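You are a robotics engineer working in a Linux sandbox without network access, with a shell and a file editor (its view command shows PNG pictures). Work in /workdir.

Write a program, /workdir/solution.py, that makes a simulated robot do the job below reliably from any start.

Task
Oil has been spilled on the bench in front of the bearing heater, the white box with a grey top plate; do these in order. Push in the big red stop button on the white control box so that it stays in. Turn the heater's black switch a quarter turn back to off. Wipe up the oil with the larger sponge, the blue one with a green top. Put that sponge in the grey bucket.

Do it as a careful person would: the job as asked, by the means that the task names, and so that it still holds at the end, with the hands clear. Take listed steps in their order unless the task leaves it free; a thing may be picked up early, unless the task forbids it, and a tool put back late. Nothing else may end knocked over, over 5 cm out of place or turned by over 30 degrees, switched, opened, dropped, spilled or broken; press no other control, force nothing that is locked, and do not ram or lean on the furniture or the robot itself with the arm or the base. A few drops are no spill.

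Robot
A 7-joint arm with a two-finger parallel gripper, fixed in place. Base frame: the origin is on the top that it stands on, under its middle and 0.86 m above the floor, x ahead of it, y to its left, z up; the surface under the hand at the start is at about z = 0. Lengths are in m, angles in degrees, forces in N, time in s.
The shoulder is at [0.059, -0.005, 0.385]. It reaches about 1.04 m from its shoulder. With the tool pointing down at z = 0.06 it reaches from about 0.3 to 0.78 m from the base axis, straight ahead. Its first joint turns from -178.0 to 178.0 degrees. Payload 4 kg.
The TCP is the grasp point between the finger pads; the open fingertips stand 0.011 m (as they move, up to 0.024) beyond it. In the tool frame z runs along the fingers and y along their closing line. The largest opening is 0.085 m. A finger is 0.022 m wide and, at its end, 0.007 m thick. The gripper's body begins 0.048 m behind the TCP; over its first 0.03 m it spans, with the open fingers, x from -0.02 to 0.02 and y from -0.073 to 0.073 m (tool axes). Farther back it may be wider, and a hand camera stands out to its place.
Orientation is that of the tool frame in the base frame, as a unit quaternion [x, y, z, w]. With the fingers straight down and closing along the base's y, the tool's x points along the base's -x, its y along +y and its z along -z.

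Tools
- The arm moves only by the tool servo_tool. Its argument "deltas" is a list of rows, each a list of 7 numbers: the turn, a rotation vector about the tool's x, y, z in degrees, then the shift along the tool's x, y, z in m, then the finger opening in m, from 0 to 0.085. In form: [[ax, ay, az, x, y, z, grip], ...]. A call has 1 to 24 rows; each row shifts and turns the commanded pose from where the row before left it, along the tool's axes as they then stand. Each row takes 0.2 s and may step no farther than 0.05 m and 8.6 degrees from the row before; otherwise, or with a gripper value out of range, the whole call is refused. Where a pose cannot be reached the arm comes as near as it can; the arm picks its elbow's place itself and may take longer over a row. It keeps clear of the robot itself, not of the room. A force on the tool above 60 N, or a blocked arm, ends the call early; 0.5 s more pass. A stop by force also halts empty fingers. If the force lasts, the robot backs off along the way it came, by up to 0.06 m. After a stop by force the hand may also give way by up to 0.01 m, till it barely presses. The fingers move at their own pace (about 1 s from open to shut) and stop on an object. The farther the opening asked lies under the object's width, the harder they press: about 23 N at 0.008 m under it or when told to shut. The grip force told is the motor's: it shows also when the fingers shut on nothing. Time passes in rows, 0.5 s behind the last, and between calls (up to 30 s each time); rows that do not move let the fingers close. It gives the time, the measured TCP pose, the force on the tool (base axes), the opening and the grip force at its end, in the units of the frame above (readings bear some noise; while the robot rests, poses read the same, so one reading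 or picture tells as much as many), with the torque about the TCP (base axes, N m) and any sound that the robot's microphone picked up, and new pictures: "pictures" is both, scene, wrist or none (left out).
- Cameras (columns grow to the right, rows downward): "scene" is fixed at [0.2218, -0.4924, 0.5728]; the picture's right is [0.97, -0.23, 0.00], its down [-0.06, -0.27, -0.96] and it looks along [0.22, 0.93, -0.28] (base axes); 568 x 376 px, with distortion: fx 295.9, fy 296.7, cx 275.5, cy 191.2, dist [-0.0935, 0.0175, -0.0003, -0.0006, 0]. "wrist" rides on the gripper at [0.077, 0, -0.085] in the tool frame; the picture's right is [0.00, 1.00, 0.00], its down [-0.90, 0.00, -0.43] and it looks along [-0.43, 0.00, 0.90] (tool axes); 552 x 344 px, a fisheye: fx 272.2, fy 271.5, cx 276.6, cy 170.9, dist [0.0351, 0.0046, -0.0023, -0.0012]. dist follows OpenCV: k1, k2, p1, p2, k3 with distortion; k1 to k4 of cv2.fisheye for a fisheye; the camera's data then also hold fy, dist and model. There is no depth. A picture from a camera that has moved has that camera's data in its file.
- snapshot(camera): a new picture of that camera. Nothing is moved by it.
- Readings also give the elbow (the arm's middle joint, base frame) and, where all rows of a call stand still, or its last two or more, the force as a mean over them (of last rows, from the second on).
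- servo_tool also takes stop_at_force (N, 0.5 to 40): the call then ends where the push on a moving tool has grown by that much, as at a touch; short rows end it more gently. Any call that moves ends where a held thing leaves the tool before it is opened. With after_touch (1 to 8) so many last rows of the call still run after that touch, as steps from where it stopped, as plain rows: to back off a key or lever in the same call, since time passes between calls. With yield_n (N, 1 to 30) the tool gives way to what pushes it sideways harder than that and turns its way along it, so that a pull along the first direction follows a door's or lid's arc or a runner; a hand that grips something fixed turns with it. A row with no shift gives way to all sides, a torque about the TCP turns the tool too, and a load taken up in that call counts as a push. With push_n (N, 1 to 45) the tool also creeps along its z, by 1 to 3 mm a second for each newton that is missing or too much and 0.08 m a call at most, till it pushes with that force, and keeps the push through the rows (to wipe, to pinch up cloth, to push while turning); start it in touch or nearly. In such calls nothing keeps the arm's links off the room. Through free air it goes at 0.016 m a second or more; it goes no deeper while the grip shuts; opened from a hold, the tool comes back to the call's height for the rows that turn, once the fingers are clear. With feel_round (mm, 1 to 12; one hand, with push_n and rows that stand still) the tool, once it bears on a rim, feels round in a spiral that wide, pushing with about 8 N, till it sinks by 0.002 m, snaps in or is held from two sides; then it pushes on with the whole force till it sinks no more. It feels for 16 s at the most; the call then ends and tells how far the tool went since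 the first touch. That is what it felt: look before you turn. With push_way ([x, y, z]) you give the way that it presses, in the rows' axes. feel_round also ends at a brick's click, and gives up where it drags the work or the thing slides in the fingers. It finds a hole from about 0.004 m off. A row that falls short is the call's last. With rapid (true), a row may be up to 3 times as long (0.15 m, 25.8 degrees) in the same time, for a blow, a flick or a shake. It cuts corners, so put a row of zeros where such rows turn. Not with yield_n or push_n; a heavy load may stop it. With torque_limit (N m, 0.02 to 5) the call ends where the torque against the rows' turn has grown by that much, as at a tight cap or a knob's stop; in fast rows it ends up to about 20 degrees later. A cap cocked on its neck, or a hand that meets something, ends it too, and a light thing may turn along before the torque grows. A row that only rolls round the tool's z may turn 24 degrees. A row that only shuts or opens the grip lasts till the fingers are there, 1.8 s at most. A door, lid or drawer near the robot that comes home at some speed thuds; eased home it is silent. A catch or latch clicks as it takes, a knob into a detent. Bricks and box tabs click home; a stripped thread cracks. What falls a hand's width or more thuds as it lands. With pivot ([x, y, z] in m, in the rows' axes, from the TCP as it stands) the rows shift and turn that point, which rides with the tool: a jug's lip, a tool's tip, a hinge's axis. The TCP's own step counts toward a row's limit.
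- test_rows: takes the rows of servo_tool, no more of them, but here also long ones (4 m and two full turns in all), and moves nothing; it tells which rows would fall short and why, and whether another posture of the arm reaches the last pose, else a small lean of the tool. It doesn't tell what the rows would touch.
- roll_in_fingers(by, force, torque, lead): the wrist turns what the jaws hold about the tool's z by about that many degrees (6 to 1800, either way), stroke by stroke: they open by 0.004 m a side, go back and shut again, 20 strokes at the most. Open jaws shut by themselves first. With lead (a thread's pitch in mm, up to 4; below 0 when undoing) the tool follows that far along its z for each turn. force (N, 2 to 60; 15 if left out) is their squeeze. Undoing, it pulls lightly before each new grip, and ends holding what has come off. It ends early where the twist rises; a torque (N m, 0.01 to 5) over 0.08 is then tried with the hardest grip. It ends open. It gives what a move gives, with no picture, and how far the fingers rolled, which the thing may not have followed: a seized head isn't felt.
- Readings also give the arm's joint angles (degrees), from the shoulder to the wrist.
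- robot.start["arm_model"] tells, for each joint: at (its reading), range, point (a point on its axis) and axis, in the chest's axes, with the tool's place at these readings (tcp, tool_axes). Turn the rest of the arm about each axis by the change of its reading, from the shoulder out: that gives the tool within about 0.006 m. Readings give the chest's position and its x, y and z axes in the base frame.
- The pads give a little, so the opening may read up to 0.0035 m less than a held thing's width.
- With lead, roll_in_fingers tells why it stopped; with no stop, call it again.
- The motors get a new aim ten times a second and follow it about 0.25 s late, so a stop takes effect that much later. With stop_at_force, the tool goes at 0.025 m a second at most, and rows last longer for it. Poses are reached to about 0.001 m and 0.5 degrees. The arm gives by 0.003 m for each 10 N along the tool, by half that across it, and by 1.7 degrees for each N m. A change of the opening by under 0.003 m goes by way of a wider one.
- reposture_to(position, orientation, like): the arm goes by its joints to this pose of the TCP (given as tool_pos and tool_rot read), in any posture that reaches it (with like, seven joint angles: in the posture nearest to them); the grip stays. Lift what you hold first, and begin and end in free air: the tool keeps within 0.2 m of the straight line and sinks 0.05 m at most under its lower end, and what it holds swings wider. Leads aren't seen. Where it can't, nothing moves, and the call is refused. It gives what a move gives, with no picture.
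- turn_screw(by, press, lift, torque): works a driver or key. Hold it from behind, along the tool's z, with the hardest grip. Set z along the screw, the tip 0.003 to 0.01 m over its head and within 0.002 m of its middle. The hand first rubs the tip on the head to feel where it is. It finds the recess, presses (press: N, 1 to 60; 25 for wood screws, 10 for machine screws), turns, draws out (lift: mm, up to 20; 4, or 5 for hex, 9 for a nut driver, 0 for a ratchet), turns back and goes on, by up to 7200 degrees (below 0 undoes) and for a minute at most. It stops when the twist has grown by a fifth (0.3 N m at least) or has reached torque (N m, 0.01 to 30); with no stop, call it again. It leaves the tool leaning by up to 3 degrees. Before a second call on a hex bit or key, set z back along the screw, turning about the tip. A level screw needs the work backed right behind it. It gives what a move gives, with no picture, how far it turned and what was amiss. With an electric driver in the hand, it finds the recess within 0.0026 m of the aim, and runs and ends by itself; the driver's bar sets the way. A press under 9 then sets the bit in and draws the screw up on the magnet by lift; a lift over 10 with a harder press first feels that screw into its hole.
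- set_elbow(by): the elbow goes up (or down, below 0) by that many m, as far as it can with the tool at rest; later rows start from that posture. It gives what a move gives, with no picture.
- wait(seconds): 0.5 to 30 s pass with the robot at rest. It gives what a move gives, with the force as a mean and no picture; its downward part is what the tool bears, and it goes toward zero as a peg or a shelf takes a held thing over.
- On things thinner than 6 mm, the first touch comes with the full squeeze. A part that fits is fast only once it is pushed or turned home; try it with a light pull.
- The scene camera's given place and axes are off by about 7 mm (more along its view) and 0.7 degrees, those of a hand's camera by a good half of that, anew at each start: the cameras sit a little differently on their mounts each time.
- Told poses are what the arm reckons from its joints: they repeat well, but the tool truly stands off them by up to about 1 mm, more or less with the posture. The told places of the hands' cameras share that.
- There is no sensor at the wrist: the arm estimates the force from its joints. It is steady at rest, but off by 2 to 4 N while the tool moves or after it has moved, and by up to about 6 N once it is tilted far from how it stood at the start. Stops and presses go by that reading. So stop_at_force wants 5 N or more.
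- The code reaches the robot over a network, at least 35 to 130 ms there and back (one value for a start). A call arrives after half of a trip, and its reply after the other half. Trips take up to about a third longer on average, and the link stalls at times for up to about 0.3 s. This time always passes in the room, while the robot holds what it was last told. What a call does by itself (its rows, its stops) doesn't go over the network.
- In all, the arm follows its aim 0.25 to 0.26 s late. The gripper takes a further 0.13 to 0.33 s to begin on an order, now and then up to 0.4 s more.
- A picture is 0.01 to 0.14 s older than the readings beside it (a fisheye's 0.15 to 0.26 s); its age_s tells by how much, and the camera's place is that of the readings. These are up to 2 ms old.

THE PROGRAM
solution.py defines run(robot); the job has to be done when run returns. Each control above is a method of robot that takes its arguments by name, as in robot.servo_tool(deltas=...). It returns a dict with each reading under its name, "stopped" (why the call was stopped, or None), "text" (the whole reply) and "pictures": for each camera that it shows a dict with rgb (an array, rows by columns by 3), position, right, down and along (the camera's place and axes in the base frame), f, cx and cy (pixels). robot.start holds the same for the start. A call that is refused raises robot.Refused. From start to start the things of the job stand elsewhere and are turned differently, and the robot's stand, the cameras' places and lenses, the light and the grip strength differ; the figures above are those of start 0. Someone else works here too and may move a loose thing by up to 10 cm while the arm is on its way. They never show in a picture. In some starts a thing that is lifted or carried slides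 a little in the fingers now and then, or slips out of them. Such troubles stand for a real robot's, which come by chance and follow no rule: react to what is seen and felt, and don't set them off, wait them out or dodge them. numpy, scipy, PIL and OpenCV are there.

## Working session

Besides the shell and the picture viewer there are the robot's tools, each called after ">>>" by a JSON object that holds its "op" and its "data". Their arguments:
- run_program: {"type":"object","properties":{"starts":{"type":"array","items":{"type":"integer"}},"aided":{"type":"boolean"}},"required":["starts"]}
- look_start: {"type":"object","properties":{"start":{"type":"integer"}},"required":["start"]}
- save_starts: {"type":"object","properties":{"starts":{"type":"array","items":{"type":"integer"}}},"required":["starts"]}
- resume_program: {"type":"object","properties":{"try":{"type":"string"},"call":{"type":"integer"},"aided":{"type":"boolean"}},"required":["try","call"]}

Start 0 reads:
time_s: 0.0
tool_pos: [0.3422, -0.1568, 0.5575]
tool_rot: [0.0, 1.0, 0.0, 0.0]
wrist_force: [0.0, 0.0, 0.0]
moment: [0.0, 0.0, 0.0]
grip_width: 0.0851
grasp_force: 0.0
joint angles: [-8.8, 1.5, 21.6, 77.2, -0.6, 101.4, -149.8]
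elbow: [0.0729, -0.0081, 0.8052]
chest position: [-0.0001, 0.0002, 0.3848]
chest axes: [[1.0, 0.0004, 0.0], [-0.0004, 1.0, 0.0], [0.0, 0.0, 1.0]]
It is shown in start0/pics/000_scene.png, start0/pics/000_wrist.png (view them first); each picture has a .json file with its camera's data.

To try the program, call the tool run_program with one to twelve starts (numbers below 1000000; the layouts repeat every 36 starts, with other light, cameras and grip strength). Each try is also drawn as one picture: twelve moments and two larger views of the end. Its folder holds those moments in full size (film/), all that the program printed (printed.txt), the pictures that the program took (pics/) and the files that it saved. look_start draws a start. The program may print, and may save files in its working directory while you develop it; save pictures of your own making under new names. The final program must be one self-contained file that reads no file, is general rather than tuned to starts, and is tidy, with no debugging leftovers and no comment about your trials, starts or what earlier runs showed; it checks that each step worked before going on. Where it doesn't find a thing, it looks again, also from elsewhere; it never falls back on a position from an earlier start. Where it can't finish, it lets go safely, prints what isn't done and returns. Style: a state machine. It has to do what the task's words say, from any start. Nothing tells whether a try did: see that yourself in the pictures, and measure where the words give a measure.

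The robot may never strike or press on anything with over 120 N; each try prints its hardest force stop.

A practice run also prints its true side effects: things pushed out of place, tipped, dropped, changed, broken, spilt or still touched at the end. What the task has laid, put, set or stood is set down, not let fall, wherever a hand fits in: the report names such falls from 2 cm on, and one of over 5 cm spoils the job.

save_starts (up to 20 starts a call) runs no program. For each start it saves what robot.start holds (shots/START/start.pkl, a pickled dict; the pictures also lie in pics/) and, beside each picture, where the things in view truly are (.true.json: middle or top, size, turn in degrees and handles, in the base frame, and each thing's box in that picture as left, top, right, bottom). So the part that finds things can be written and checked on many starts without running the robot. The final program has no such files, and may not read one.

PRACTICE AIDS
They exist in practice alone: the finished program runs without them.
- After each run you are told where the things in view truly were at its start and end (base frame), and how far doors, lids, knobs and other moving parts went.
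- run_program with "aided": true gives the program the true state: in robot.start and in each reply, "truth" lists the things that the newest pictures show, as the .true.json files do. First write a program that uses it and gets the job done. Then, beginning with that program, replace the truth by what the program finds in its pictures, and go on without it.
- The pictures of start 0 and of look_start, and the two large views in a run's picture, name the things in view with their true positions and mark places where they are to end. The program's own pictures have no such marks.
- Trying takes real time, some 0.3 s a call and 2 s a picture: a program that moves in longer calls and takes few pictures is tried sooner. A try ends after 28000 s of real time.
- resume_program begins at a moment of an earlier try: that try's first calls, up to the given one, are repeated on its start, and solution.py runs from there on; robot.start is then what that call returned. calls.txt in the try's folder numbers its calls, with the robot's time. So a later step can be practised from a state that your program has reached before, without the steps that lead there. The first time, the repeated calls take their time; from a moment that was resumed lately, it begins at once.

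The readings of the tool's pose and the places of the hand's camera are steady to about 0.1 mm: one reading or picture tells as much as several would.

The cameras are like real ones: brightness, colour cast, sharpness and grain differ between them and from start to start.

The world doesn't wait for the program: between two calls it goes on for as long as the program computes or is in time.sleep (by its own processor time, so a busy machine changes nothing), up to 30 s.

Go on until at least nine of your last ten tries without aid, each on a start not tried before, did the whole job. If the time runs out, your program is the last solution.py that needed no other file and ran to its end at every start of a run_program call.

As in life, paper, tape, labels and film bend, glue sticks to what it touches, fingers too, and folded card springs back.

```bash
cd /workdir; ls -laR . | head -50; cat start0/pics/*.json; nproc; free -g; python3 -c "import cv2, scipy, numpy; print(cv2.__version__, scipy.__version__, numpy.__version__)"; pip list 2>/dev/null
```

```text
.:
total 16
drwxr-xr-x  4 agent agent 4096 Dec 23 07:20 .
drwxr-xr-x 22 root  root  4096 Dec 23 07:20 ..
drwxr-xr-x  2 agent agent 4096 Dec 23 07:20 pics
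drwxr-xr-x  3 agent agent 4096 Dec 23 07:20 start0

./pics:
total 8
drwxr-xr-x 2 agent agent 4096 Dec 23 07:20 .
drwxr-xr-x 4 agent agent 4096 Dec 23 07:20 ..

./start0:
total 12
drwxr-xr-x 3 agent agent 4096 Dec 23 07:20 .
drwxr-xr-x 4 agent agent 4096 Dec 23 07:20 ..
drwxr-xr-x 2 agent agent 4096 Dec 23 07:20 pics

./start0/pics:
total 632
drwxr-xr-x 2 agent agent   4096 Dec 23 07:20 .
drwxr-xr-x 3 agent agent   4096 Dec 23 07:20 ..
-rw-r--r-- 1 agent agent    277 Jan  1  1970 000_scene.json
-rw-r--r-- 1 agent agent 331416 Jan  1  1970 000_scene.png
-rw-r--r-- 1 agent agent    273 Jan  1  1970 000_wrist.json
-rw-r--r-- 1 agent agent 297121 Jan  1  1970 000_wrist.png
{"position": [0.2218, -0.4924, 0.5728], "right": [0.973, -0.2306, 0.0], "down": [-0.0647, -0.2731, -0.9598], "along": [0.2213, 0.9339, -0.2806], "f": 295.9, "cx": 275.5, "cy": 191.2, "fy": 296.7, "dist": [-0.0935, 0.0175, -0.0003, -0.0006, 0], "model": "radial", "age_s": 0.03}{"position": [0.2668, -0.1568, 0.6419], "right": [-0.0003, 1.0, 0.0009], "down": [0.9022, -0.0003, 0.4313], "along": [0.4313, 0.001, -0.9022], "f": 272.2, "cx": 276.6, "cy": 170.9, "fy": 271.5, "dist": [0.0351, 0.0046, -0.0023, -0.0012], "model": "fisheye", "age_s": 0.247}2
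               total        used        free      shared  buff/cache   available
Mem:               3           0           3           0           0           3
Swap:              0           0           0
4.12.0 1.16.1 2.3.5
```

View /workdir/start0/pics/000_scene.png

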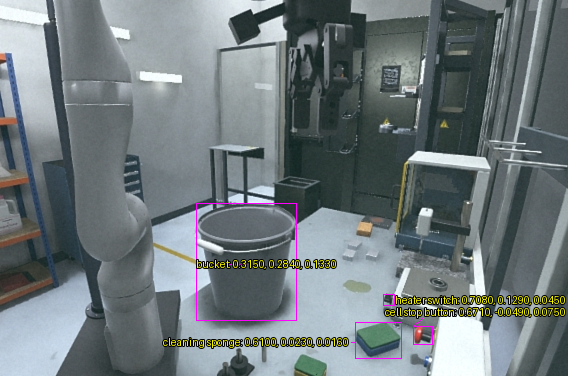

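View /workdir/start0/pics/000_wrist.png

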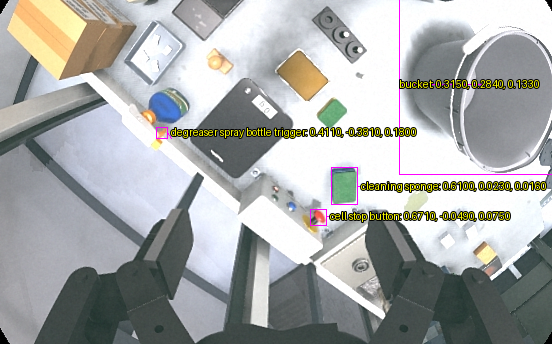

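>>> {"op": "save_starts", "data": {"starts": [0,1,2,3,4,5,6,7,8,9,10,11,12,13,14,15,16,17,18,19]}}

```text
shots/0: start.pkl, pics/000_scene.true.json, pics/000_wrist.true.json
shots/1: start.pkl, pics/000_scene.true.json, pics/000_wrist.true.json
shots/2: start.pkl, pics/000_scene.true.json, pics/000_wrist.true.json
shots/3: start.pkl, pics/000_scene.true.json, pics/000_wrist.true.json
shots/4: start.pkl, pics/000_scene.true.json, pics/000_wrist.true.json
shots/5: start.pkl, pics/000_scene.true.json, pics/000_wrist.true.json
shots/6: start.pkl, pics/000_scene.true.json, pics/000_wrist.true.json
shots/7: start.pkl, pics/000_scene.true.json, pics/000_wrist.true.json
shots/8: start.pkl, pics/000_scene.true.json, pics/000_wrist.true.json
shots/9: start.pkl, pics/000_scene.true.json, pics/000_wrist.true.json
shots/10: start.pkl, pics/000_scene.true.json, pics/000_wrist.true.json
shots/11: start.pkl, pics/000_scene.true.json, pics/000_wrist.true.json
shots/12: start.pkl, pics/000_scene.true.json, pics/000_wrist.true.json
shots/13: start.pkl, pics/000_scene.true.json, pics/000_wrist.true.json
shots/14: start.pkl, pics/000_scene.true.json, pics/000_wrist.true.json
shots/15: start.pkl, pics/000_scene.true.json, pics/000_wrist.true.json
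shots/16: start.pkl, pics/000_scene.true.json, pics/000_wrist.true.json
shots/17: start.pkl, pics/000_scene.true.json, pics/000_wrist.true.json
shots/18: start.pkl, pics/000_scene.true.json, pics/000_wrist.true.json
shots/19: start.pkl, pics/000_scene.true.json, pics/000_wrist.true.json
```

>>> {"op": "look_start", "data": {"start": 1}}

```text
time_s: 0.0
tool_pos: [0.3609, -0.1074, 0.5463]
tool_rot: [-0.001, 1.0, -0.001, 0.001]
wrist_force: [0.0, 0.0, 0.0]
moment: [0.0, 0.0, 0.0]
grip_width: 0.0852
grasp_force: 0.1
joint angles: [-5.9, 0.8, 14.3, 80.0, -0.1, 99.1, -159.8]
elbow: [0.067, -0.0061, 0.8059]
chest position: [-0.0001, 0.0001, 0.3849]
chest axes: [[1.0, 0.0, 0.0], [0.0, 1.0, 0.0], [0.0, 0.0, 1.0]]
pictures: runs/002_start1/pics/000_scene.png, runs/002_start1/pics/000_wrist.png
```

```bash
cd /workdir; ls -R shots/0 runs | head -40; cat shots/0/pics/*.true.json; python3 -c "
import pickle
s=pickle.load(open('shots/0/start.pkl','rb'))
for k,v in s.items():
    if k=='pictures':
        for c,p in v.items(): print(c,{a:(b if a!='rgb' else b.shape) for a,b in p.items()})
    else: print(k,v)
"
```

```text
runs:
002_start1

runs/002_start1:
pics

runs/002_start1/pics:
000_scene.json
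000_scene.png
000_wrist.json
000_wrist.png

shots/0:
pics
start.pkl

shots/0/pics:
000_scene.json
000_scene.png
000_scene.true.json
000_wrist.json
000_wrist.png
000_wrist.true.json
{"time_s": 0.0, "things": [{"name": "cell stop button", "centre": [0.671, -0.049, 0.075], "handles": [[0.668, -0.045, 0.075]], "moves": "slides", "axis": [0.71, -0.71, 0.0], "now": 0.0, "shut_open": [0.0, 0.006], "box": [413, 326, 432, 344]}, {"name": "heater switch", "centre": [0.708, 0.129, 0.045], "handles": [[0.703, 0.135, 0.045]], "moves": "turns", "axis": [0.71, -0.71, 0.0], "pivot": [0.716, 0.122, 0.045], "now": 90.0, "shut_open": [0.0, 90.0], "box": [383, 294, 394, 305]}, {"name": "cleaning sponge", "centre": [0.61, 0.023, 0.016], "corners": [[0.651, 0.058, 0.003], [0.562, 0.048, 0.003], [0.568, -0.012, 0.003], [0.657, -0.002, 0.017]], "top_z": 0.032, "box": [355, 322, 401, 358]}, {"name": "bucket", "centre": [0.315, 0.284, 0.133], "size": [0.28, 0.276, 0.265], "yaw": -47.0, "tilt": 0, "foot_top_z": [0.0, 0.265], "box": [196, 203, 296, 320]}, {"name": "degreaser spray bottle trigger", "centre": [0.411, -0.381, 0.18], "handles": [[0.416, -0.376, 0.175]], "moves": "turns", "axis": [-0.71, 0.71, 0.0], "pivot": [0.408, -0.384, 0.203], "now": -0.0, "shut_open": [0.0, 20.0]}]}{"time_s": 0.0, "things": [{"name": "cell stop button", "centre": [0.671, -0.049, 0.075], "handles": [[0.668, -0.045, 0.075]], "moves": "slides", "axis": [0.71, -0.71, 0.0], "now": 0.0, "shut_open": [0.0, 0.006], "box": [310, 209, 326, 225]}, {"name": "heater switch", "centre": [0.708, 0.129, 0.045], "handles": [[0.703, 0.135, 0.045]], "moves": "turns", "axis": [0.71, -0.71, 0.0], "pivot": [0.716, 0.122, 0.045], "now": 90.0, "shut_open": [0.0, 90.0]}, {"name": "cleaning sponge", "centre": [0.61, 0.023, 0.016], "corners":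 [[0.651, 0.058, 0.003], [0.562, 0.048, 0.003], [0.568, -0.012, 0.003], [0.657, -0.002, 0.017]], "top_z": 0.032, "box": [331, 167, 357, 204]}, {"name": "bucket", "centre": [0.315, 0.284, 0.133], "size": [0.28, 0.276, 0.265], "yaw": -47.0, "tilt": 0, "foot_top_z": [0.0, 0.265], "box": [399, -3, 567, 174]}, {"name": "degreaser spray bottle trigger", "centre": [0.411, -0.381, 0.18], "handles": [[0.416, -0.376, 0.175]], "moves": "turns", "axis": [-0.71, 0.71, 0.0], "pivot": [0.408, -0.384, 0.203], "now": -0.0, "shut_open": [0.0, 20.0], "box": [156, 127, 167, 138]}]}stopped None
text time_s: 0.0
tool_pos: [0.3422, -0.1568, 0.5575]
tool_rot: [0.0, 1.0, 0.0, 0.0]
wrist_force: [0.0, 0.0, 0.0]
moment: [0.0, 0.0, 0.0]
grip_width: 0.0851
grasp_force: 0.0
joint angles: [-8.8, 1.5, 21.6, 77.2, -0.6, 101.4, -149.8]
elbow: [0.0729, -0.0081, 0.8052]
chest position: [-0.0001, 0.0002, 0.3848]
chest axes: [[1.0, 0.0004, 0.0], [-0.0004, 1.0, 0.0], [0.0, 0.0, 1.0]]
time_s 0.0
tool_pos [0.3422, -0.1568, 0.5575]
tool_rot [0.0, 1.0, 0.0, 0.0]
wrist_force [0.0, 0.0, 0.0]
moment [0.0, 0.0, 0.0]
grip_width 0.0851
grasp_force 0.0
joint angles [-8.8, 1.5, 21.6, 77.2, -0.6, 101.4, -149.8]
elbow [0.0729, -0.0081, 0.8052]
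chest position [-0.0001, 0.0002, 0.3848]
chest axes [[1.0, 0.0004, 0.0], [-0.0004, 1.0, 0.0], [0.0, 0.0, 1.0]]
scene {'position': array([ 0.2218, -0.4924,  0.5728]), 'right': array([ 0.973 , -0.2306,  0.    ]), 'down': array([-0.0647, -0.2731, -0.9598]), 'along': array([ 0.2213,  0.9339, -0.2806]), 'f': 295.9, 'cx': 275.5, 'cy': 191.2, 'fy': 296.7, 'dist': array([-0.0935,  0.0175, -0.0003, -0.0006,  0.    ]), 'model': 'radial', 'age_s': 0.03, 'rgb': (376, 568, 3)}
wrist {'position': array([ 0.2668, -0.1568,  0.6419]), 'right': array([-3.e-04,  1.e+00,  9.e-04]), 'down': array([ 9.022e-01, -3.000e-04,  4.313e-01]), 'along': array([ 0.4313,  0.001 , -0.9022]), 'f': 272.2, 'cx': 276.6, 'cy': 170.9, 'fy': 271.5, 'dist': array([ 0.0351,  0.0046, -0.0023, -0.0012]), 'model': 'fisheye', 'age_s': 0.247, 'rgb': (344, 552, 3)}
arm_model {'at': [-8.78, 1.54, 21.55, 77.23, -0.59, 101.37, -149.8], 'range': [[-175.0, 175.0], [-126.0, 126.0], [-175.0, 175.0], [2.0, 145.0], [-175.0, 175.0], [-117.0, 117.0], [-175.0, 175.0]], 'point': [[0.06, 0.0, -0.1283], [0.0592, -0.0053, 0.0], [0.0638, -0.0125, 0.2103], [0.0726, -0.0078, 0.4206], [0.2524, -0.1052, 0.4615], [0.3422, -0.1573, 0.4823], [0.3423, -0.1571, 0.3149]], 'axis': [[0.0, 0.0, 1.0], [0.1527, 0.9883, 0.0], [-0.0265, 0.0041, -0.9996], [0.505, 0.8631, -0.0099], [-0.8473, 0.4935, -0.1966], [0.5032, 0.8641, 0.0002], [0.0003, -0.0004, 1.0]], 'slides': [False, False, False, False, False, False, False], 'tcp': [0.3422, -0.157, 0.1728], 'tool_axes': [[-1.0, 0.0002, 0.0003], [0.0002, 1.0, 0.0004], [-0.0003, 0.0004, -1.0]]}
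```

View /workdir/runs/002_start1/pics/000_scene.png

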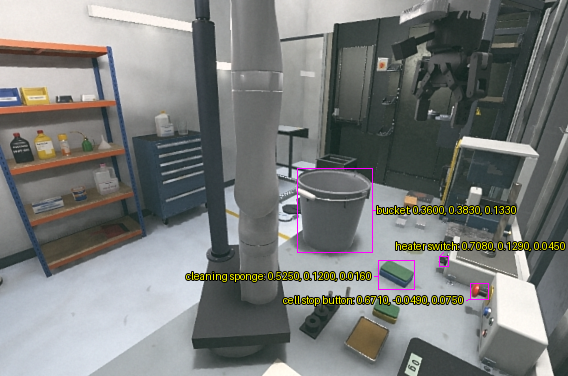

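View /workdir/runs/002_start1/pics/000_wrist.png

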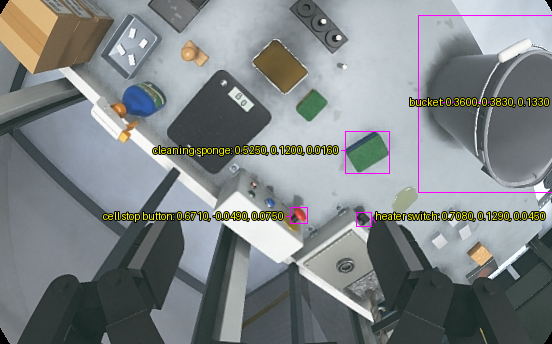

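>>> {"op": "save_starts", "data": {"starts": [20,21,22,23,24,25,26,27,28,29,30,31,32,33,34,35,36,37,38,39]}}

```text
shots/20: start.pkl, pics/000_scene.true.json, pics/000_wrist.true.json
shots/21: start.pkl, pics/000_scene.true.json, pics/000_wrist.true.json
shots/22: start.pkl, pics/000_scene.true.json, pics/000_wrist.true.json
shots/23: start.pkl, pics/000_scene.true.json, pics/000_wrist.true.json
shots/24: start.pkl, pics/000_scene.true.json, pics/000_wrist.true.json
shots/25: start.pkl, pics/000_scene.true.json, pics/000_wrist.true.json
shots/26: start.pkl, pics/000_scene.true.json, pics/000_wrist.true.json
shots/27: start.pkl, pics/000_scene.true.json, pics/000_wrist.true.json
shots/28: start.pkl, pics/000_scene.true.json, pics/000_wrist.true.json
shots/29: start.pkl, pics/000_scene.true.json, pics/000_wrist.true.json
shots/30: start.pkl, pics/000_scene.true.json, pics/000_wrist.true.json
shots/31: start.pkl, pics/000_scene.true.json, pics/000_wrist.true.json
shots/32: start.pkl, pics/000_scene.true.json, pics/000_wrist.true.json
shots/33: start.pkl, pics/000_scene.true.json, pics/000_wrist.true.json
shots/34: start.pkl, pics/000_scene.true.json, pics/000_wrist.true.json
shots/35: start.pkl, pics/000_scene.true.json, pics/000_wrist.true.json
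shots/36: start.pkl, pics/000_scene.true.json, pics/000_wrist.true.json
shots/37: start.pkl, pics/000_scene.true.json, pics/000_wrist.true.json
shots/38: start.pkl, pics/000_scene.true.json, pics/000_wrist.true.json
shots/39: start.pkl, pics/000_scene.true.json, pics/000_wrist.true.json
```

```bash
cd /workdir; cat > tab.py <<'E'
import json,pickle,glob,numpy as np
for i in range(40):
    try: s=pickle.load(open(f'shots/{i}/start.pkl','rb'))
    except: continue
    t={}
    for c in('scene','wrist'):
        for x in json.load(open(f'shots/{i}/pics/000_{c}.true.json'))['things']: t[x['name']]=x
    g=lambda n,k='centre': t[n].get(k) if n in t else None
    print(i,'tcp',s['tool_pos'],'btn',g('cell stop button'),g('cell stop button','axis'),'sw',g('heater switch'),g('heater switch','axis'),'sp',g('cleaning sponge'),'bk',g('bucket'),'cam',s['pictures']['scene']['position'] if 'pictures' in s else '', [n for n in t if n not in('cell stop button','heater switch','cleaning sponge','bucket')])
E
python3 tab.py
```

```text
0 tcp [0.3422, -0.1568, 0.5575] btn [0.671, -0.049, 0.075] [0.71, -0.71, 0.0] sw [0.708, 0.129, 0.045] [0.71, -0.71, 0.0] sp [0.61, 0.023, 0.016] bk [0.315, 0.284, 0.133] cam [ 0.2218 -0.4924  0.5728] ['degreaser spray bottle trigger']
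1 tcp [0.3609, -0.1074, 0.5463] btn [0.671, -0.049, 0.075] [0.71, -0.71, 0.0] sw [0.708, 0.129, 0.045] [0.71, -0.71, 0.0] sp [0.525, 0.12, 0.016] bk [0.36, 0.383, 0.133] cam [ 0.0507 -0.4924  0.5719] []
2 tcp [0.3432, 0.2865, 0.4859] btn [0.706, -0.013, 0.075] [0.71, -0.71, 0.0] sw [0.744, 0.165, 0.045] [0.71, -0.71, 0.0] sp [0.528, 0.062, 0.016] bk [0.33, 0.325, 0.133] cam [ 0.2228 -0.4943  0.7299] ['bucket handle']
3 tcp [0.2256, 0.3021, 0.5311] btn [0.706, -0.013, 0.075] [0.71, -0.71, 0.0] sw [0.744, 0.165, 0.045] [0.71, -0.71, 0.0] sp [0.549, 0.384, 0.016] bk [0.284, 0.33, 0.133] cam [0.3989 0.6445 0.7291] ['bucket handle']
4 tcp [0.3759, -0.0222, 0.5603] btn [0.706, -0.013, 0.075] [0.71, -0.71, 0.0] sw [0.744, 0.165, 0.045] [0.71, -0.71, 0.0] sp [0.545, 0.198, 0.016] bk [0.413, 0.437, 0.133] cam [ 0.2188 -0.4931  0.7308] []
5 tcp [0.3701, 0.0648, 0.5565] btn [0.671, -0.049, 0.075] [0.71, -0.71, 0.0] sw [0.708, 0.129, 0.045] [0.71, -0.71, 0.0] sp [0.539, -0.001, 0.016] bk [0.373, 0.313, 0.133] cam [ 0.0551 -0.4943  0.5722] []
6 tcp [0.3303, -0.1805, 0.5268] btn [0.636, -0.084, 0.075] [0.71, -0.71, 0.0] sw [0.673, 0.094, 0.045] [0.71, -0.71, 0.0] sp [0.541, -0.006, 0.016] bk [0.3, 0.254, 0.133] cam [0.3995 0.4946 0.7289] ['degreaser spray bottle trigger']
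7 tcp [0.4364, 0.1428, 0.4826] btn [0.636, -0.084, 0.075] [0.71, -0.71, 0.0] sw [0.673, 0.094, 0.045] [0.71, -0.71, 0.0] sp [0.507, -0.016, 0.016] bk [0.304, 0.296, 0.133] cam [0.3971 0.6454 0.7289] ['bucket handle']
8 tcp [0.3709, 0.0638, 0.528] btn [0.671, -0.049, 0.075] [0.71, -0.71, 0.0] sw [0.708, 0.129, 0.045] [0.71, -0.71, 0.0] sp [0.512, 0.163, 0.016] bk [0.33, 0.343, 0.133] cam [ 0.2226 -0.493   0.7316] []
9 tcp [0.4148, 0.223, 0.5146] btn [0.671, -0.049, 0.075] [0.71, -0.71, 0.0] sw [0.708, 0.129, 0.045] [0.71, -0.71, 0.0] sp [0.549, 0.104, 0.016] bk [0.44, 0.38, 0.133] cam [ 0.0548 -0.494   0.5722] ['bucket handle']
10 tcp [0.3703, 0.3226, 0.456] btn [0.671, -0.049, 0.075] [0.71, -0.71, 0.0] sw [0.708, 0.129, 0.045] [0.71, -0.71, 0.0] sp [0.621, -0.018, 0.016] bk [0.399, 0.356, 0.133] cam [ 0.0549 -0.644   0.5724] ['bucket handle']
11 tcp [0.3428, -0.1536, 0.5285] btn [0.671, -0.049, 0.075] [0.71, -0.71, 0.0] sw [0.708, 0.129, 0.045] [0.71, -0.71, 0.0] sp [0.466, 0.049, 0.016] bk [0.376, 0.345, 0.133] cam [ 0.224  -0.4941  0.7311] ['degreaser spray bottle trigger']
12 tcp [0.4021, -0.1354, 0.5141] btn [0.706, -0.013, 0.075] [0.71, -0.71, 0.0] sw [0.744, 0.165, 0.045] [0.71, -0.71, 0.0] sp [0.524, 0.097, 0.016] bk [0.468, 0.406, 0.133] cam [ 0.0563 -0.6451  0.7333] ['degreaser spray bottle trigger']
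13 tcp [0.3732, 0.2679, 0.5157] btn [0.636, -0.084, 0.075] [0.71, -0.71, 0.0] sw [0.673, 0.094, 0.045] [0.71, -0.71, 0.0] sp [0.399, 0.096, 0.016] bk [0.252, 0.284, 0.133] cam [ 0.0554 -0.6444  0.5723] ['bucket handle']
14 tcp [0.2826, 0.2479, 0.4788] btn [0.706, -0.013, 0.075] [0.71, -0.71, 0.0] sw [0.744, 0.165, 0.045] [0.71, -0.71, 0.0] sp [0.583, 0.345, 0.016] bk [0.272, 0.298, 0.133] cam [0.3998 0.4958 0.728 ] ['bucket handle']
15 tcp [0.3744, 0.0395, 0.568] btn [0.742, 0.022, 0.075] [0.71, -0.71, 0.0] sw [0.779, 0.2, 0.045] [0.71, -0.71, 0.0] sp [0.696, 0.244, 0.016] bk [0.549, 0.447, 0.133] cam [ 0.0558 -0.4964  0.7305] []
16 tcp [0.4007, 0.226, 0.4967] btn [0.671, -0.049, 0.075] [0.71, -0.71, 0.0] sw [0.708, 0.129, 0.045] [0.71, -0.71, 0.0] sp [0.546, 0.023, 0.016] bk [0.293, 0.291, 0.133] cam [ 0.0521 -0.4929  0.7317] ['bucket handle']
17 tcp [0.3757, 0.2644, 0.5264] btn [0.706, -0.013, 0.075] [0.71, -0.71, 0.0] sw [0.744, 0.165, 0.045] [0.71, -0.71, 0.0] sp [0.618, 0.102, 0.016] bk [0.399, 0.396, 0.133] cam [ 0.2206 -0.4922  0.5729] ['bucket handle']
18 tcp [0.2025, 0.3181, 0.5423] btn [0.706, -0.013, 0.075] [0.71, -0.71, 0.0] sw [0.744, 0.165, 0.045] [0.71, -0.71, 0.0] sp [0.583, 0.087, 0.016] bk [0.342, 0.328, 0.133] cam [ 0.222  -0.494   0.7299] ['bucket handle']
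19 tcp [0.3634, -0.0972, 0.5041] btn [0.671, -0.049, 0.075] [0.71, -0.71, 0.0] sw [0.708, 0.129, 0.045] [0.71, -0.71, 0.0] sp [0.617, -0.016, 0.016] bk [0.405, 0.426, 0.133] cam [ 0.0554 -0.496   0.7302] ['degreaser spray bottle trigger']
20 tcp [0.3408, 0.1593, 0.5799] btn [0.671, -0.049, 0.075] [0.71, -0.71, 0.0] sw [0.708, 0.129, 0.045] [0.71, -0.71, 0.0] sp [0.616, 0.121, 0.016] bk [0.351, 0.267, 0.133] cam [ 0.2184 -0.4923  0.5727] ['bucket handle']
21 tcp [0.3686, 0.0782, 0.5128] btn [0.671, -0.049, 0.075] [0.71, -0.71, 0.0] sw [0.708, 0.129, 0.045] [0.71, -0.71, 0.0] sp [0.588, -0.02, 0.016] bk [0.358, 0.297, 0.133] cam [0.4008 0.6442 0.7292] ['bucket handle']
22 tcp [0.4849, -0.0452, 0.4562] btn [0.706, -0.013, 0.075] [0.71, -0.71, 0.0] sw [0.744, 0.165, 0.045] [0.71, -0.71, 0.0] sp [0.656, 0.125, 0.016] bk [0.405, 0.373, 0.133] cam [ 0.2245 -0.4945  0.7311] ['degreaser spray bottle trigger', 'reset button', 'oiling sponge']
23 tcp [0.4106, 0.2069, 0.5176] btn [0.671, -0.049, 0.075] [0.71, -0.71, 0.0] sw [0.708, 0.129, 0.045] [0.71, -0.71, 0.0] sp [0.651, 0.123, 0.016] bk [0.385, 0.351, 0.133] cam [ 0.053  -0.4933  0.5715] ['bucket handle']
24 tcp [0.3407, -0.159, 0.5213] btn [0.671, -0.049, 0.075] [0.71, -0.71, 0.0] sw [0.708, 0.129, 0.045] [0.71, -0.71, 0.0] sp [0.602, 0.132, 0.016] bk [0.385, 0.407, 0.133] cam [ 0.054  -0.4932  0.7328] ['degreaser spray bottle trigger']
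25 tcp [0.2755, 0.2556, 0.5491] btn [0.706, -0.013, 0.075] [0.71, -0.71, 0.0] sw [0.744, 0.165, 0.045] [0.71, -0.71, 0.0] sp [0.617, 0.217, 0.016] bk [0.381, 0.332, 0.133] cam [ 0.2229 -0.4925  0.5734] ['bucket handle']
26 tcp [0.3307, 0.3193, 0.5008] btn [0.671, -0.049, 0.075] [0.71, -0.71, 0.0] sw [0.708, 0.129, 0.045] [0.71, -0.71, 0.0] sp [0.551, 0.166, 0.016] bk [0.41, 0.371, 0.133] cam [ 0.2208 -0.4927  0.7314] ['bucket handle']
27 tcp [0.2402, 0.2895, 0.5506] btn [0.706, -0.013, 0.075] [0.71, -0.71, 0.0] sw [0.744, 0.165, 0.045] [0.71, -0.71, 0.0] sp [0.516, 0.116, 0.016] bk [0.393, 0.396, 0.133] cam [ 0.0529 -0.4925  0.5735] ['bucket handle']
28 tcp [0.3946, 0.2568, 0.5266] btn [0.671, -0.049, 0.075] [0.71, -0.71, 0.0] sw [0.708, 0.129, 0.045] [0.71, -0.71, 0.0] sp [0.52, 0.094, 0.016] bk [0.368, 0.309, 0.133] cam [ 0.2229 -0.493   0.5721] ['bucket handle']
29 tcp [0.414, -0.1999, 0.456] btn [0.706, -0.013, 0.075] [0.71, -0.71, 0.0] sw [0.744, 0.164, 0.045] [0.71, -0.71, 0.0] sp [0.664, 0.18, 0.016] bk [0.368, 0.338, 0.133] cam [0.4011 0.6448 0.7288] ['degreaser spray bottle trigger', 'degreaser spray bottle', 'bench scale tare button', 'rubber stamp']
30 tcp [0.3475, 0.1454, 0.4884] btn [0.636, -0.084, 0.075] [0.71, -0.71, 0.0] sw [0.673, 0.094, 0.045] [0.71, -0.71, 0.0] sp [0.501, 0.068, 0.016] bk [0.332, 0.315, 0.133] cam [ 0.2237 -0.4941  0.7307] ['bucket handle']
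31 tcp [0.3265, 0.3241, 0.5242] btn [0.671, -0.049, 0.075] [0.71, -0.71, 0.0] sw [0.708, 0.129, 0.045] [0.71, -0.71, 0.0] sp [0.624, -0.015, 0.016] bk [0.4, 0.359, 0.133] cam [ 0.2232 -0.4931  0.5722] ['bucket handle']
32 tcp [0.3763, -0.0072, 0.5172] btn [0.671, -0.049, 0.075] [0.71, -0.71, 0.0] sw [0.708, 0.129, 0.045] [0.71, -0.71, 0.0] sp [0.636, -0.02, 0.016] bk [0.341, 0.361, 0.133] cam [0.4009 0.6444 0.7292] []
33 tcp [0.2745, 0.2572, 0.5831] btn [0.671, -0.049, 0.075] [0.71, -0.71, 0.0] sw [0.708, 0.129, 0.045] [0.71, -0.71, 0.0] sp [0.685, 0.025, 0.017] bk [0.329, 0.336, 0.133] cam [ 0.2236 -0.4937  0.7313] ['bucket handle']
34 tcp [0.3657, 0.0915, 0.5347] btn [0.671, -0.049, 0.075] [0.71, -0.71, 0.0] sw [0.708, 0.129, 0.045] [0.71, -0.71, 0.0] sp [0.586, -0.027, 0.016] bk [0.369, 0.328, 0.133] cam [0.4022 0.645  0.729 ] ['bucket handle']
35 tcp [0.3376, -0.1656, 0.5149] btn [0.706, -0.013, 0.075] [0.71, -0.71, 0.0] sw [0.744, 0.165, 0.045] [0.71, -0.71, 0.0] sp [0.618, 0.096, 0.016] bk [0.433, 0.377, 0.133] cam [ 0.0558 -0.4951  0.5722] ['degreaser spray bottle trigger']
36 tcp [0.3953, 0.2347, 0.5194] btn [0.671, -0.049, 0.075] [0.71, -0.71, 0.0] sw [0.708, 0.129, 0.045] [0.71, -0.71, 0.0] sp [0.61, 0.023, 0.016] bk [0.315, 0.284, 0.133] cam [ 0.2236 -0.4936  0.5715] ['bucket handle']
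37 tcp [0.3764, -0.0027, 0.4563] btn [0.671, -0.049, 0.075] [0.71, -0.71, 0.0] sw [0.708, 0.129, 0.045] [0.71, -0.71, 0.0] sp [0.525, 0.12, 0.016] bk [0.36, 0.383, 0.133] cam [ 0.2253 -0.4941  0.5728] ['bucket handle', 'dowel pin', 'oiling sponge']
38 tcp [0.3645, 0.2801, 0.5038] btn [0.706, -0.013, 0.075] [0.71, -0.71, 0.0] sw [0.744, 0.164, 0.045] [0.71, -0.71, 0.0] sp [0.528, 0.062, 0.016] bk [0.33, 0.325, 0.133] cam [ 0.0554 -0.4961  0.7303] ['bucket handle']
39 tcp [0.4752, 0.0321, 0.4561] btn [0.706, -0.013, 0.075] [0.71, -0.71, 0.0] sw [0.744, 0.165, 0.045] [0.71, -0.71, 0.0] sp [0.549, 0.384, 0.016] bk [0.284, 0.33, 0.133] cam [0.2247 0.6471 0.729 ] ['bucket handle', 'oiling sponge', 'reset button', 'dowel pin']
```

```bash
cd /workdir; mkdir -p v; cat > mont.py <<'E'
import sys,cv2,numpy as np
def mont(files,out,cols=3,scale=1.0,labels=None):
    ims=[]
    for k,f in enumerate(files):
        im=cv2.imread(f) if isinstance(f,str) else f.copy()
        if scale!=1: im=cv2.resize(im,None,fx=scale,fy=scale,interpolation=cv2.INTER_CUBIC if scale>1 else cv2.INTER_AREA)
        t=labels[k] if labels else (f[-32:] if isinstance(f,str) else str(k))
        cv2.putText(im,str(t),(4,14),0,0.45,(0,0,255),1)
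        ims.append(im)
    h=max(i.shape[0] for i in ims);w=max(i.shape[1] for i in ims)
    rows=(len(ims)+cols-1)//cols
    M=np.zeros((rows*h,cols*w,3),np.uint8)
    for k,i in enumerate(ims): M[k//cols*h:k//cols*h+i.shape[0],k%cols*w:k%cols*w+i.shape[1]]=i
    cv2.imwrite(out,M)
if __name__=='__main__':
    mont(sys.argv[4:],sys.argv[1],int(sys.argv[2]),float(sys.argv[3]))
E
python3 mont.py v/a.png 3 1 $(for i in 2 3 4 6 7 10 13 15 21 22 29 33; do echo shots/$i/pics/000_scene.png; done)
python3 mont.py v/b.png 3 1 $(for i in 2 3 4 6 7 10 13 15 21 22 29 33; do echo shots/$i/pics/000_wrist.png; done)
```

```text
(no output)
```

View /workdir/v/a.png

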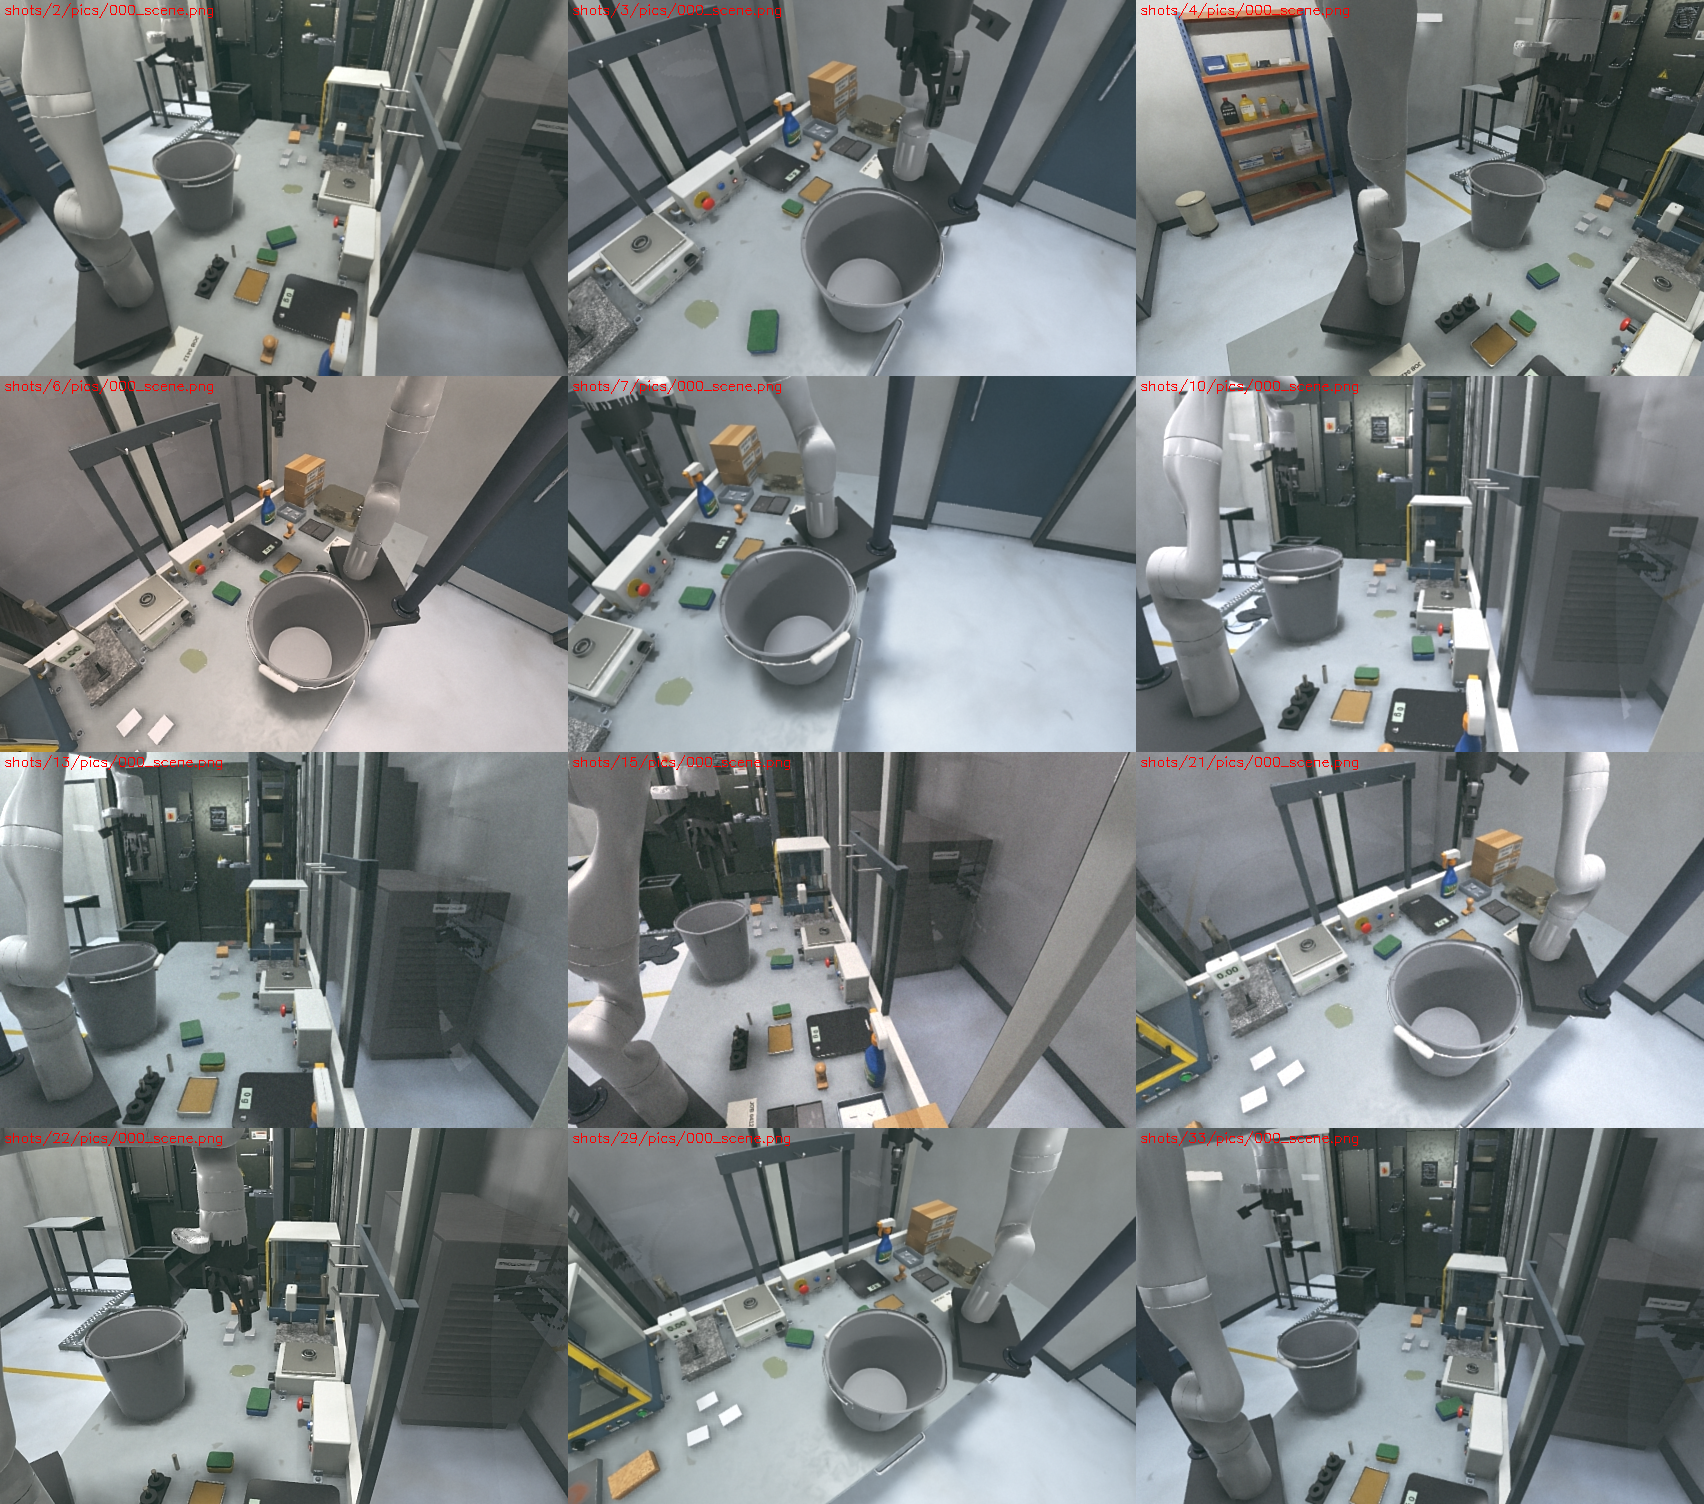

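View /workdir/v/b.png

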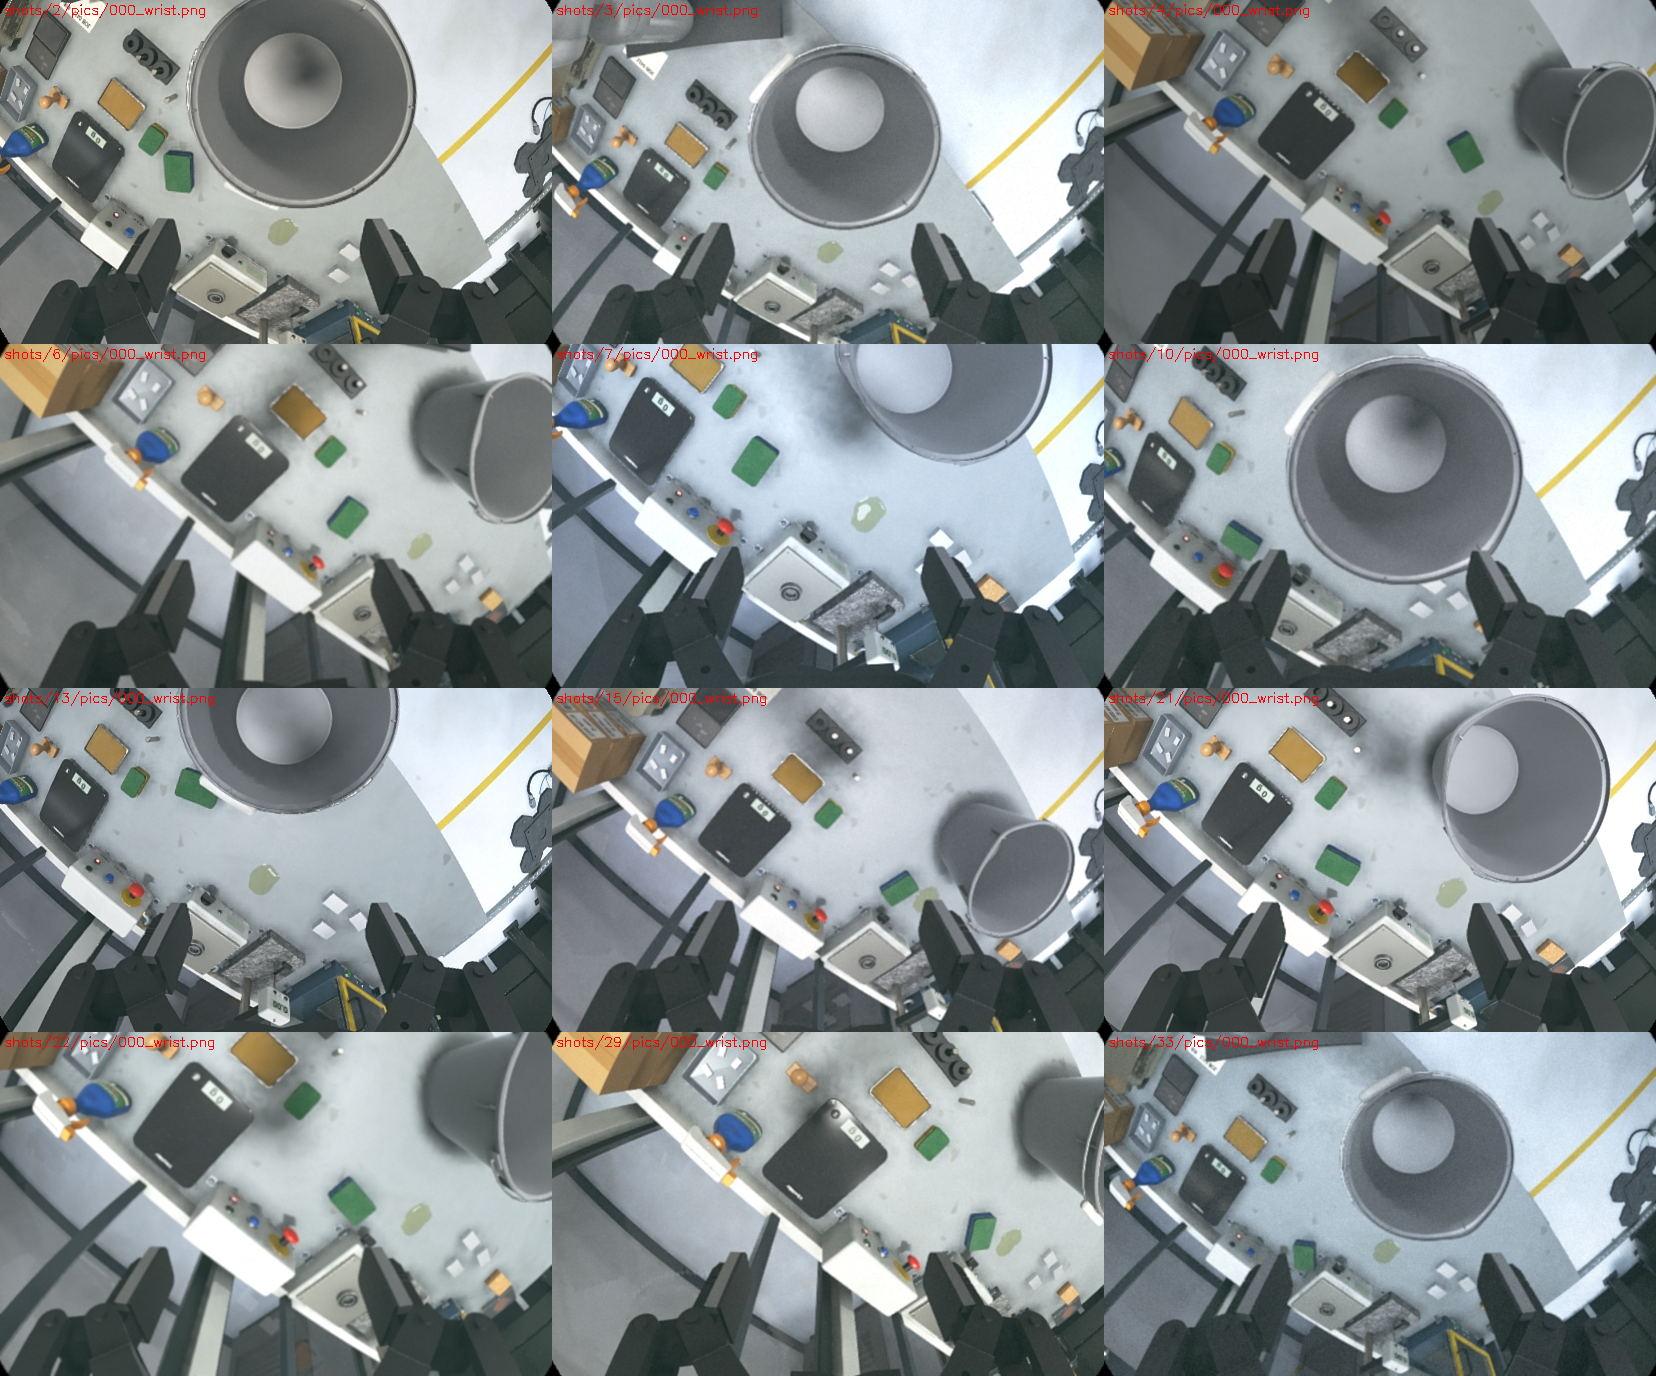

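```bash
cd /workdir; cat > lib0.py <<'E'
import numpy as np, cv2
from scipy.spatial.transform import Rotation as Rot
UP=np.array([0,0,1.])
def unit(v):
    v=np.asarray(v,float); return v/np.linalg.norm(v)
def frame(z,xh):
    z=unit(z); x=unit(np.asarray(xh,float)-np.dot(xh,z)*z); return np.column_stack([x,np.cross(z,x),z])
class Arm:
    def __init__(s,robot):
        s.r=robot; s.take(robot.start); s.g=0.085
    def take(s,o):
        s.o=o; s.p=np.array(o['tool_pos'],float); s.R=Rot.from_quat(o['tool_rot']).as_matrix(); return o
    def rows(s,way,step=0.045,turn=8.0,g=None):
        g=s.g if g is None else g
        p,R=s.p,s.R; out=[]
        for q,Q in way:
            rv=Rot.from_matrix(R.T@Q).as_rotvec()
            n=max(1,int(np.ceil(max(np.linalg.norm(q-p)/step,np.degrees(np.linalg.norm(rv))/turn))))
            for i in range(n):
                Ri=R@Rot.from_rotvec(rv*i/n).as_matrix()
                out.append([*map(float,np.degrees(rv/n)),*map(float,Ri.T@(q-p)/n),g])
            p,R=np.array(q,float),Q
        return out
    def go(s,p,R=None,g=None,step=0.045,turn=8.0,pictures='none',**k):
        if g is not None: s.g=g
        R=s.R if R is None else R
        rows=s.rows([(np.array(p,float),R)],step,turn)
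        for i in range(0,len(rows),24):
            o=s.take(s.r.servo_tool(deltas=rows[i:i+24],pictures=pictures if i+24>=len(rows) else 'none',**k))
            if o['stopped']: break
        print('go',np.round(p,4),'err',np.round(s.p-p,4),round(np.degrees(Rot.from_matrix(R.T@s.R).magnitude()),2),'F',o['wrist_force'],'j',o['joint angles'],'elb',o['elbow'],'t',o['time_s'],o['stopped'])
        return o
E
cat lib0.py > solution.py; cat >> solution.py <<'E'
def run(robot):
    a=Arm(robot)
    print(robot.start.keys())
    T={t['name']:t for t in robot.start['truth']}
    n=unit([1,-1,0]); t=unit([1,1,0])
    sw=np.array(T['heater switch']['centre']); bt=np.array(T['cell stop button']['centre'])
    Rd=frame(-UP,-n)
    o=a.go(sw-0.12*n+0.3*UP,Rd,pictures='both'); print(o['text']); print(o.keys())
    a.go(sw-0.08*n+0.13*UP,Rd,pictures='both')
    R=frame(n*np.cos(np.radians(60))-UP*np.sin(np.radians(60)),-n)
    a.go(sw-0.06*n+0.06*UP,R,pictures='both')
    R=frame(n*np.cos(np.radians(45))-UP*np.sin(np.radians(45)),-n)
    a.go(sw-0.05*n+0.02*UP,R,pictures='both')
    a.go(sw-0.07*n+0.16*UP,R)
    a.go(bt-0.07*n+0.13*UP,R,pictures='both')
    a.go(bt-0.05*n+0.02*UP,R,pictures='both')
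    a.go(bt-0.1*n+0.25*UP,Rd)
    Rd2=frame(-UP,-t)
    a.go(sw-0.03*n+0.2*UP-0.03*t,Rd2,pictures='both')
    a.go(sw-0.04*n+0.08*UP-0.03*t,Rd2,pictures='both')
E
```

```text
(no output)
```

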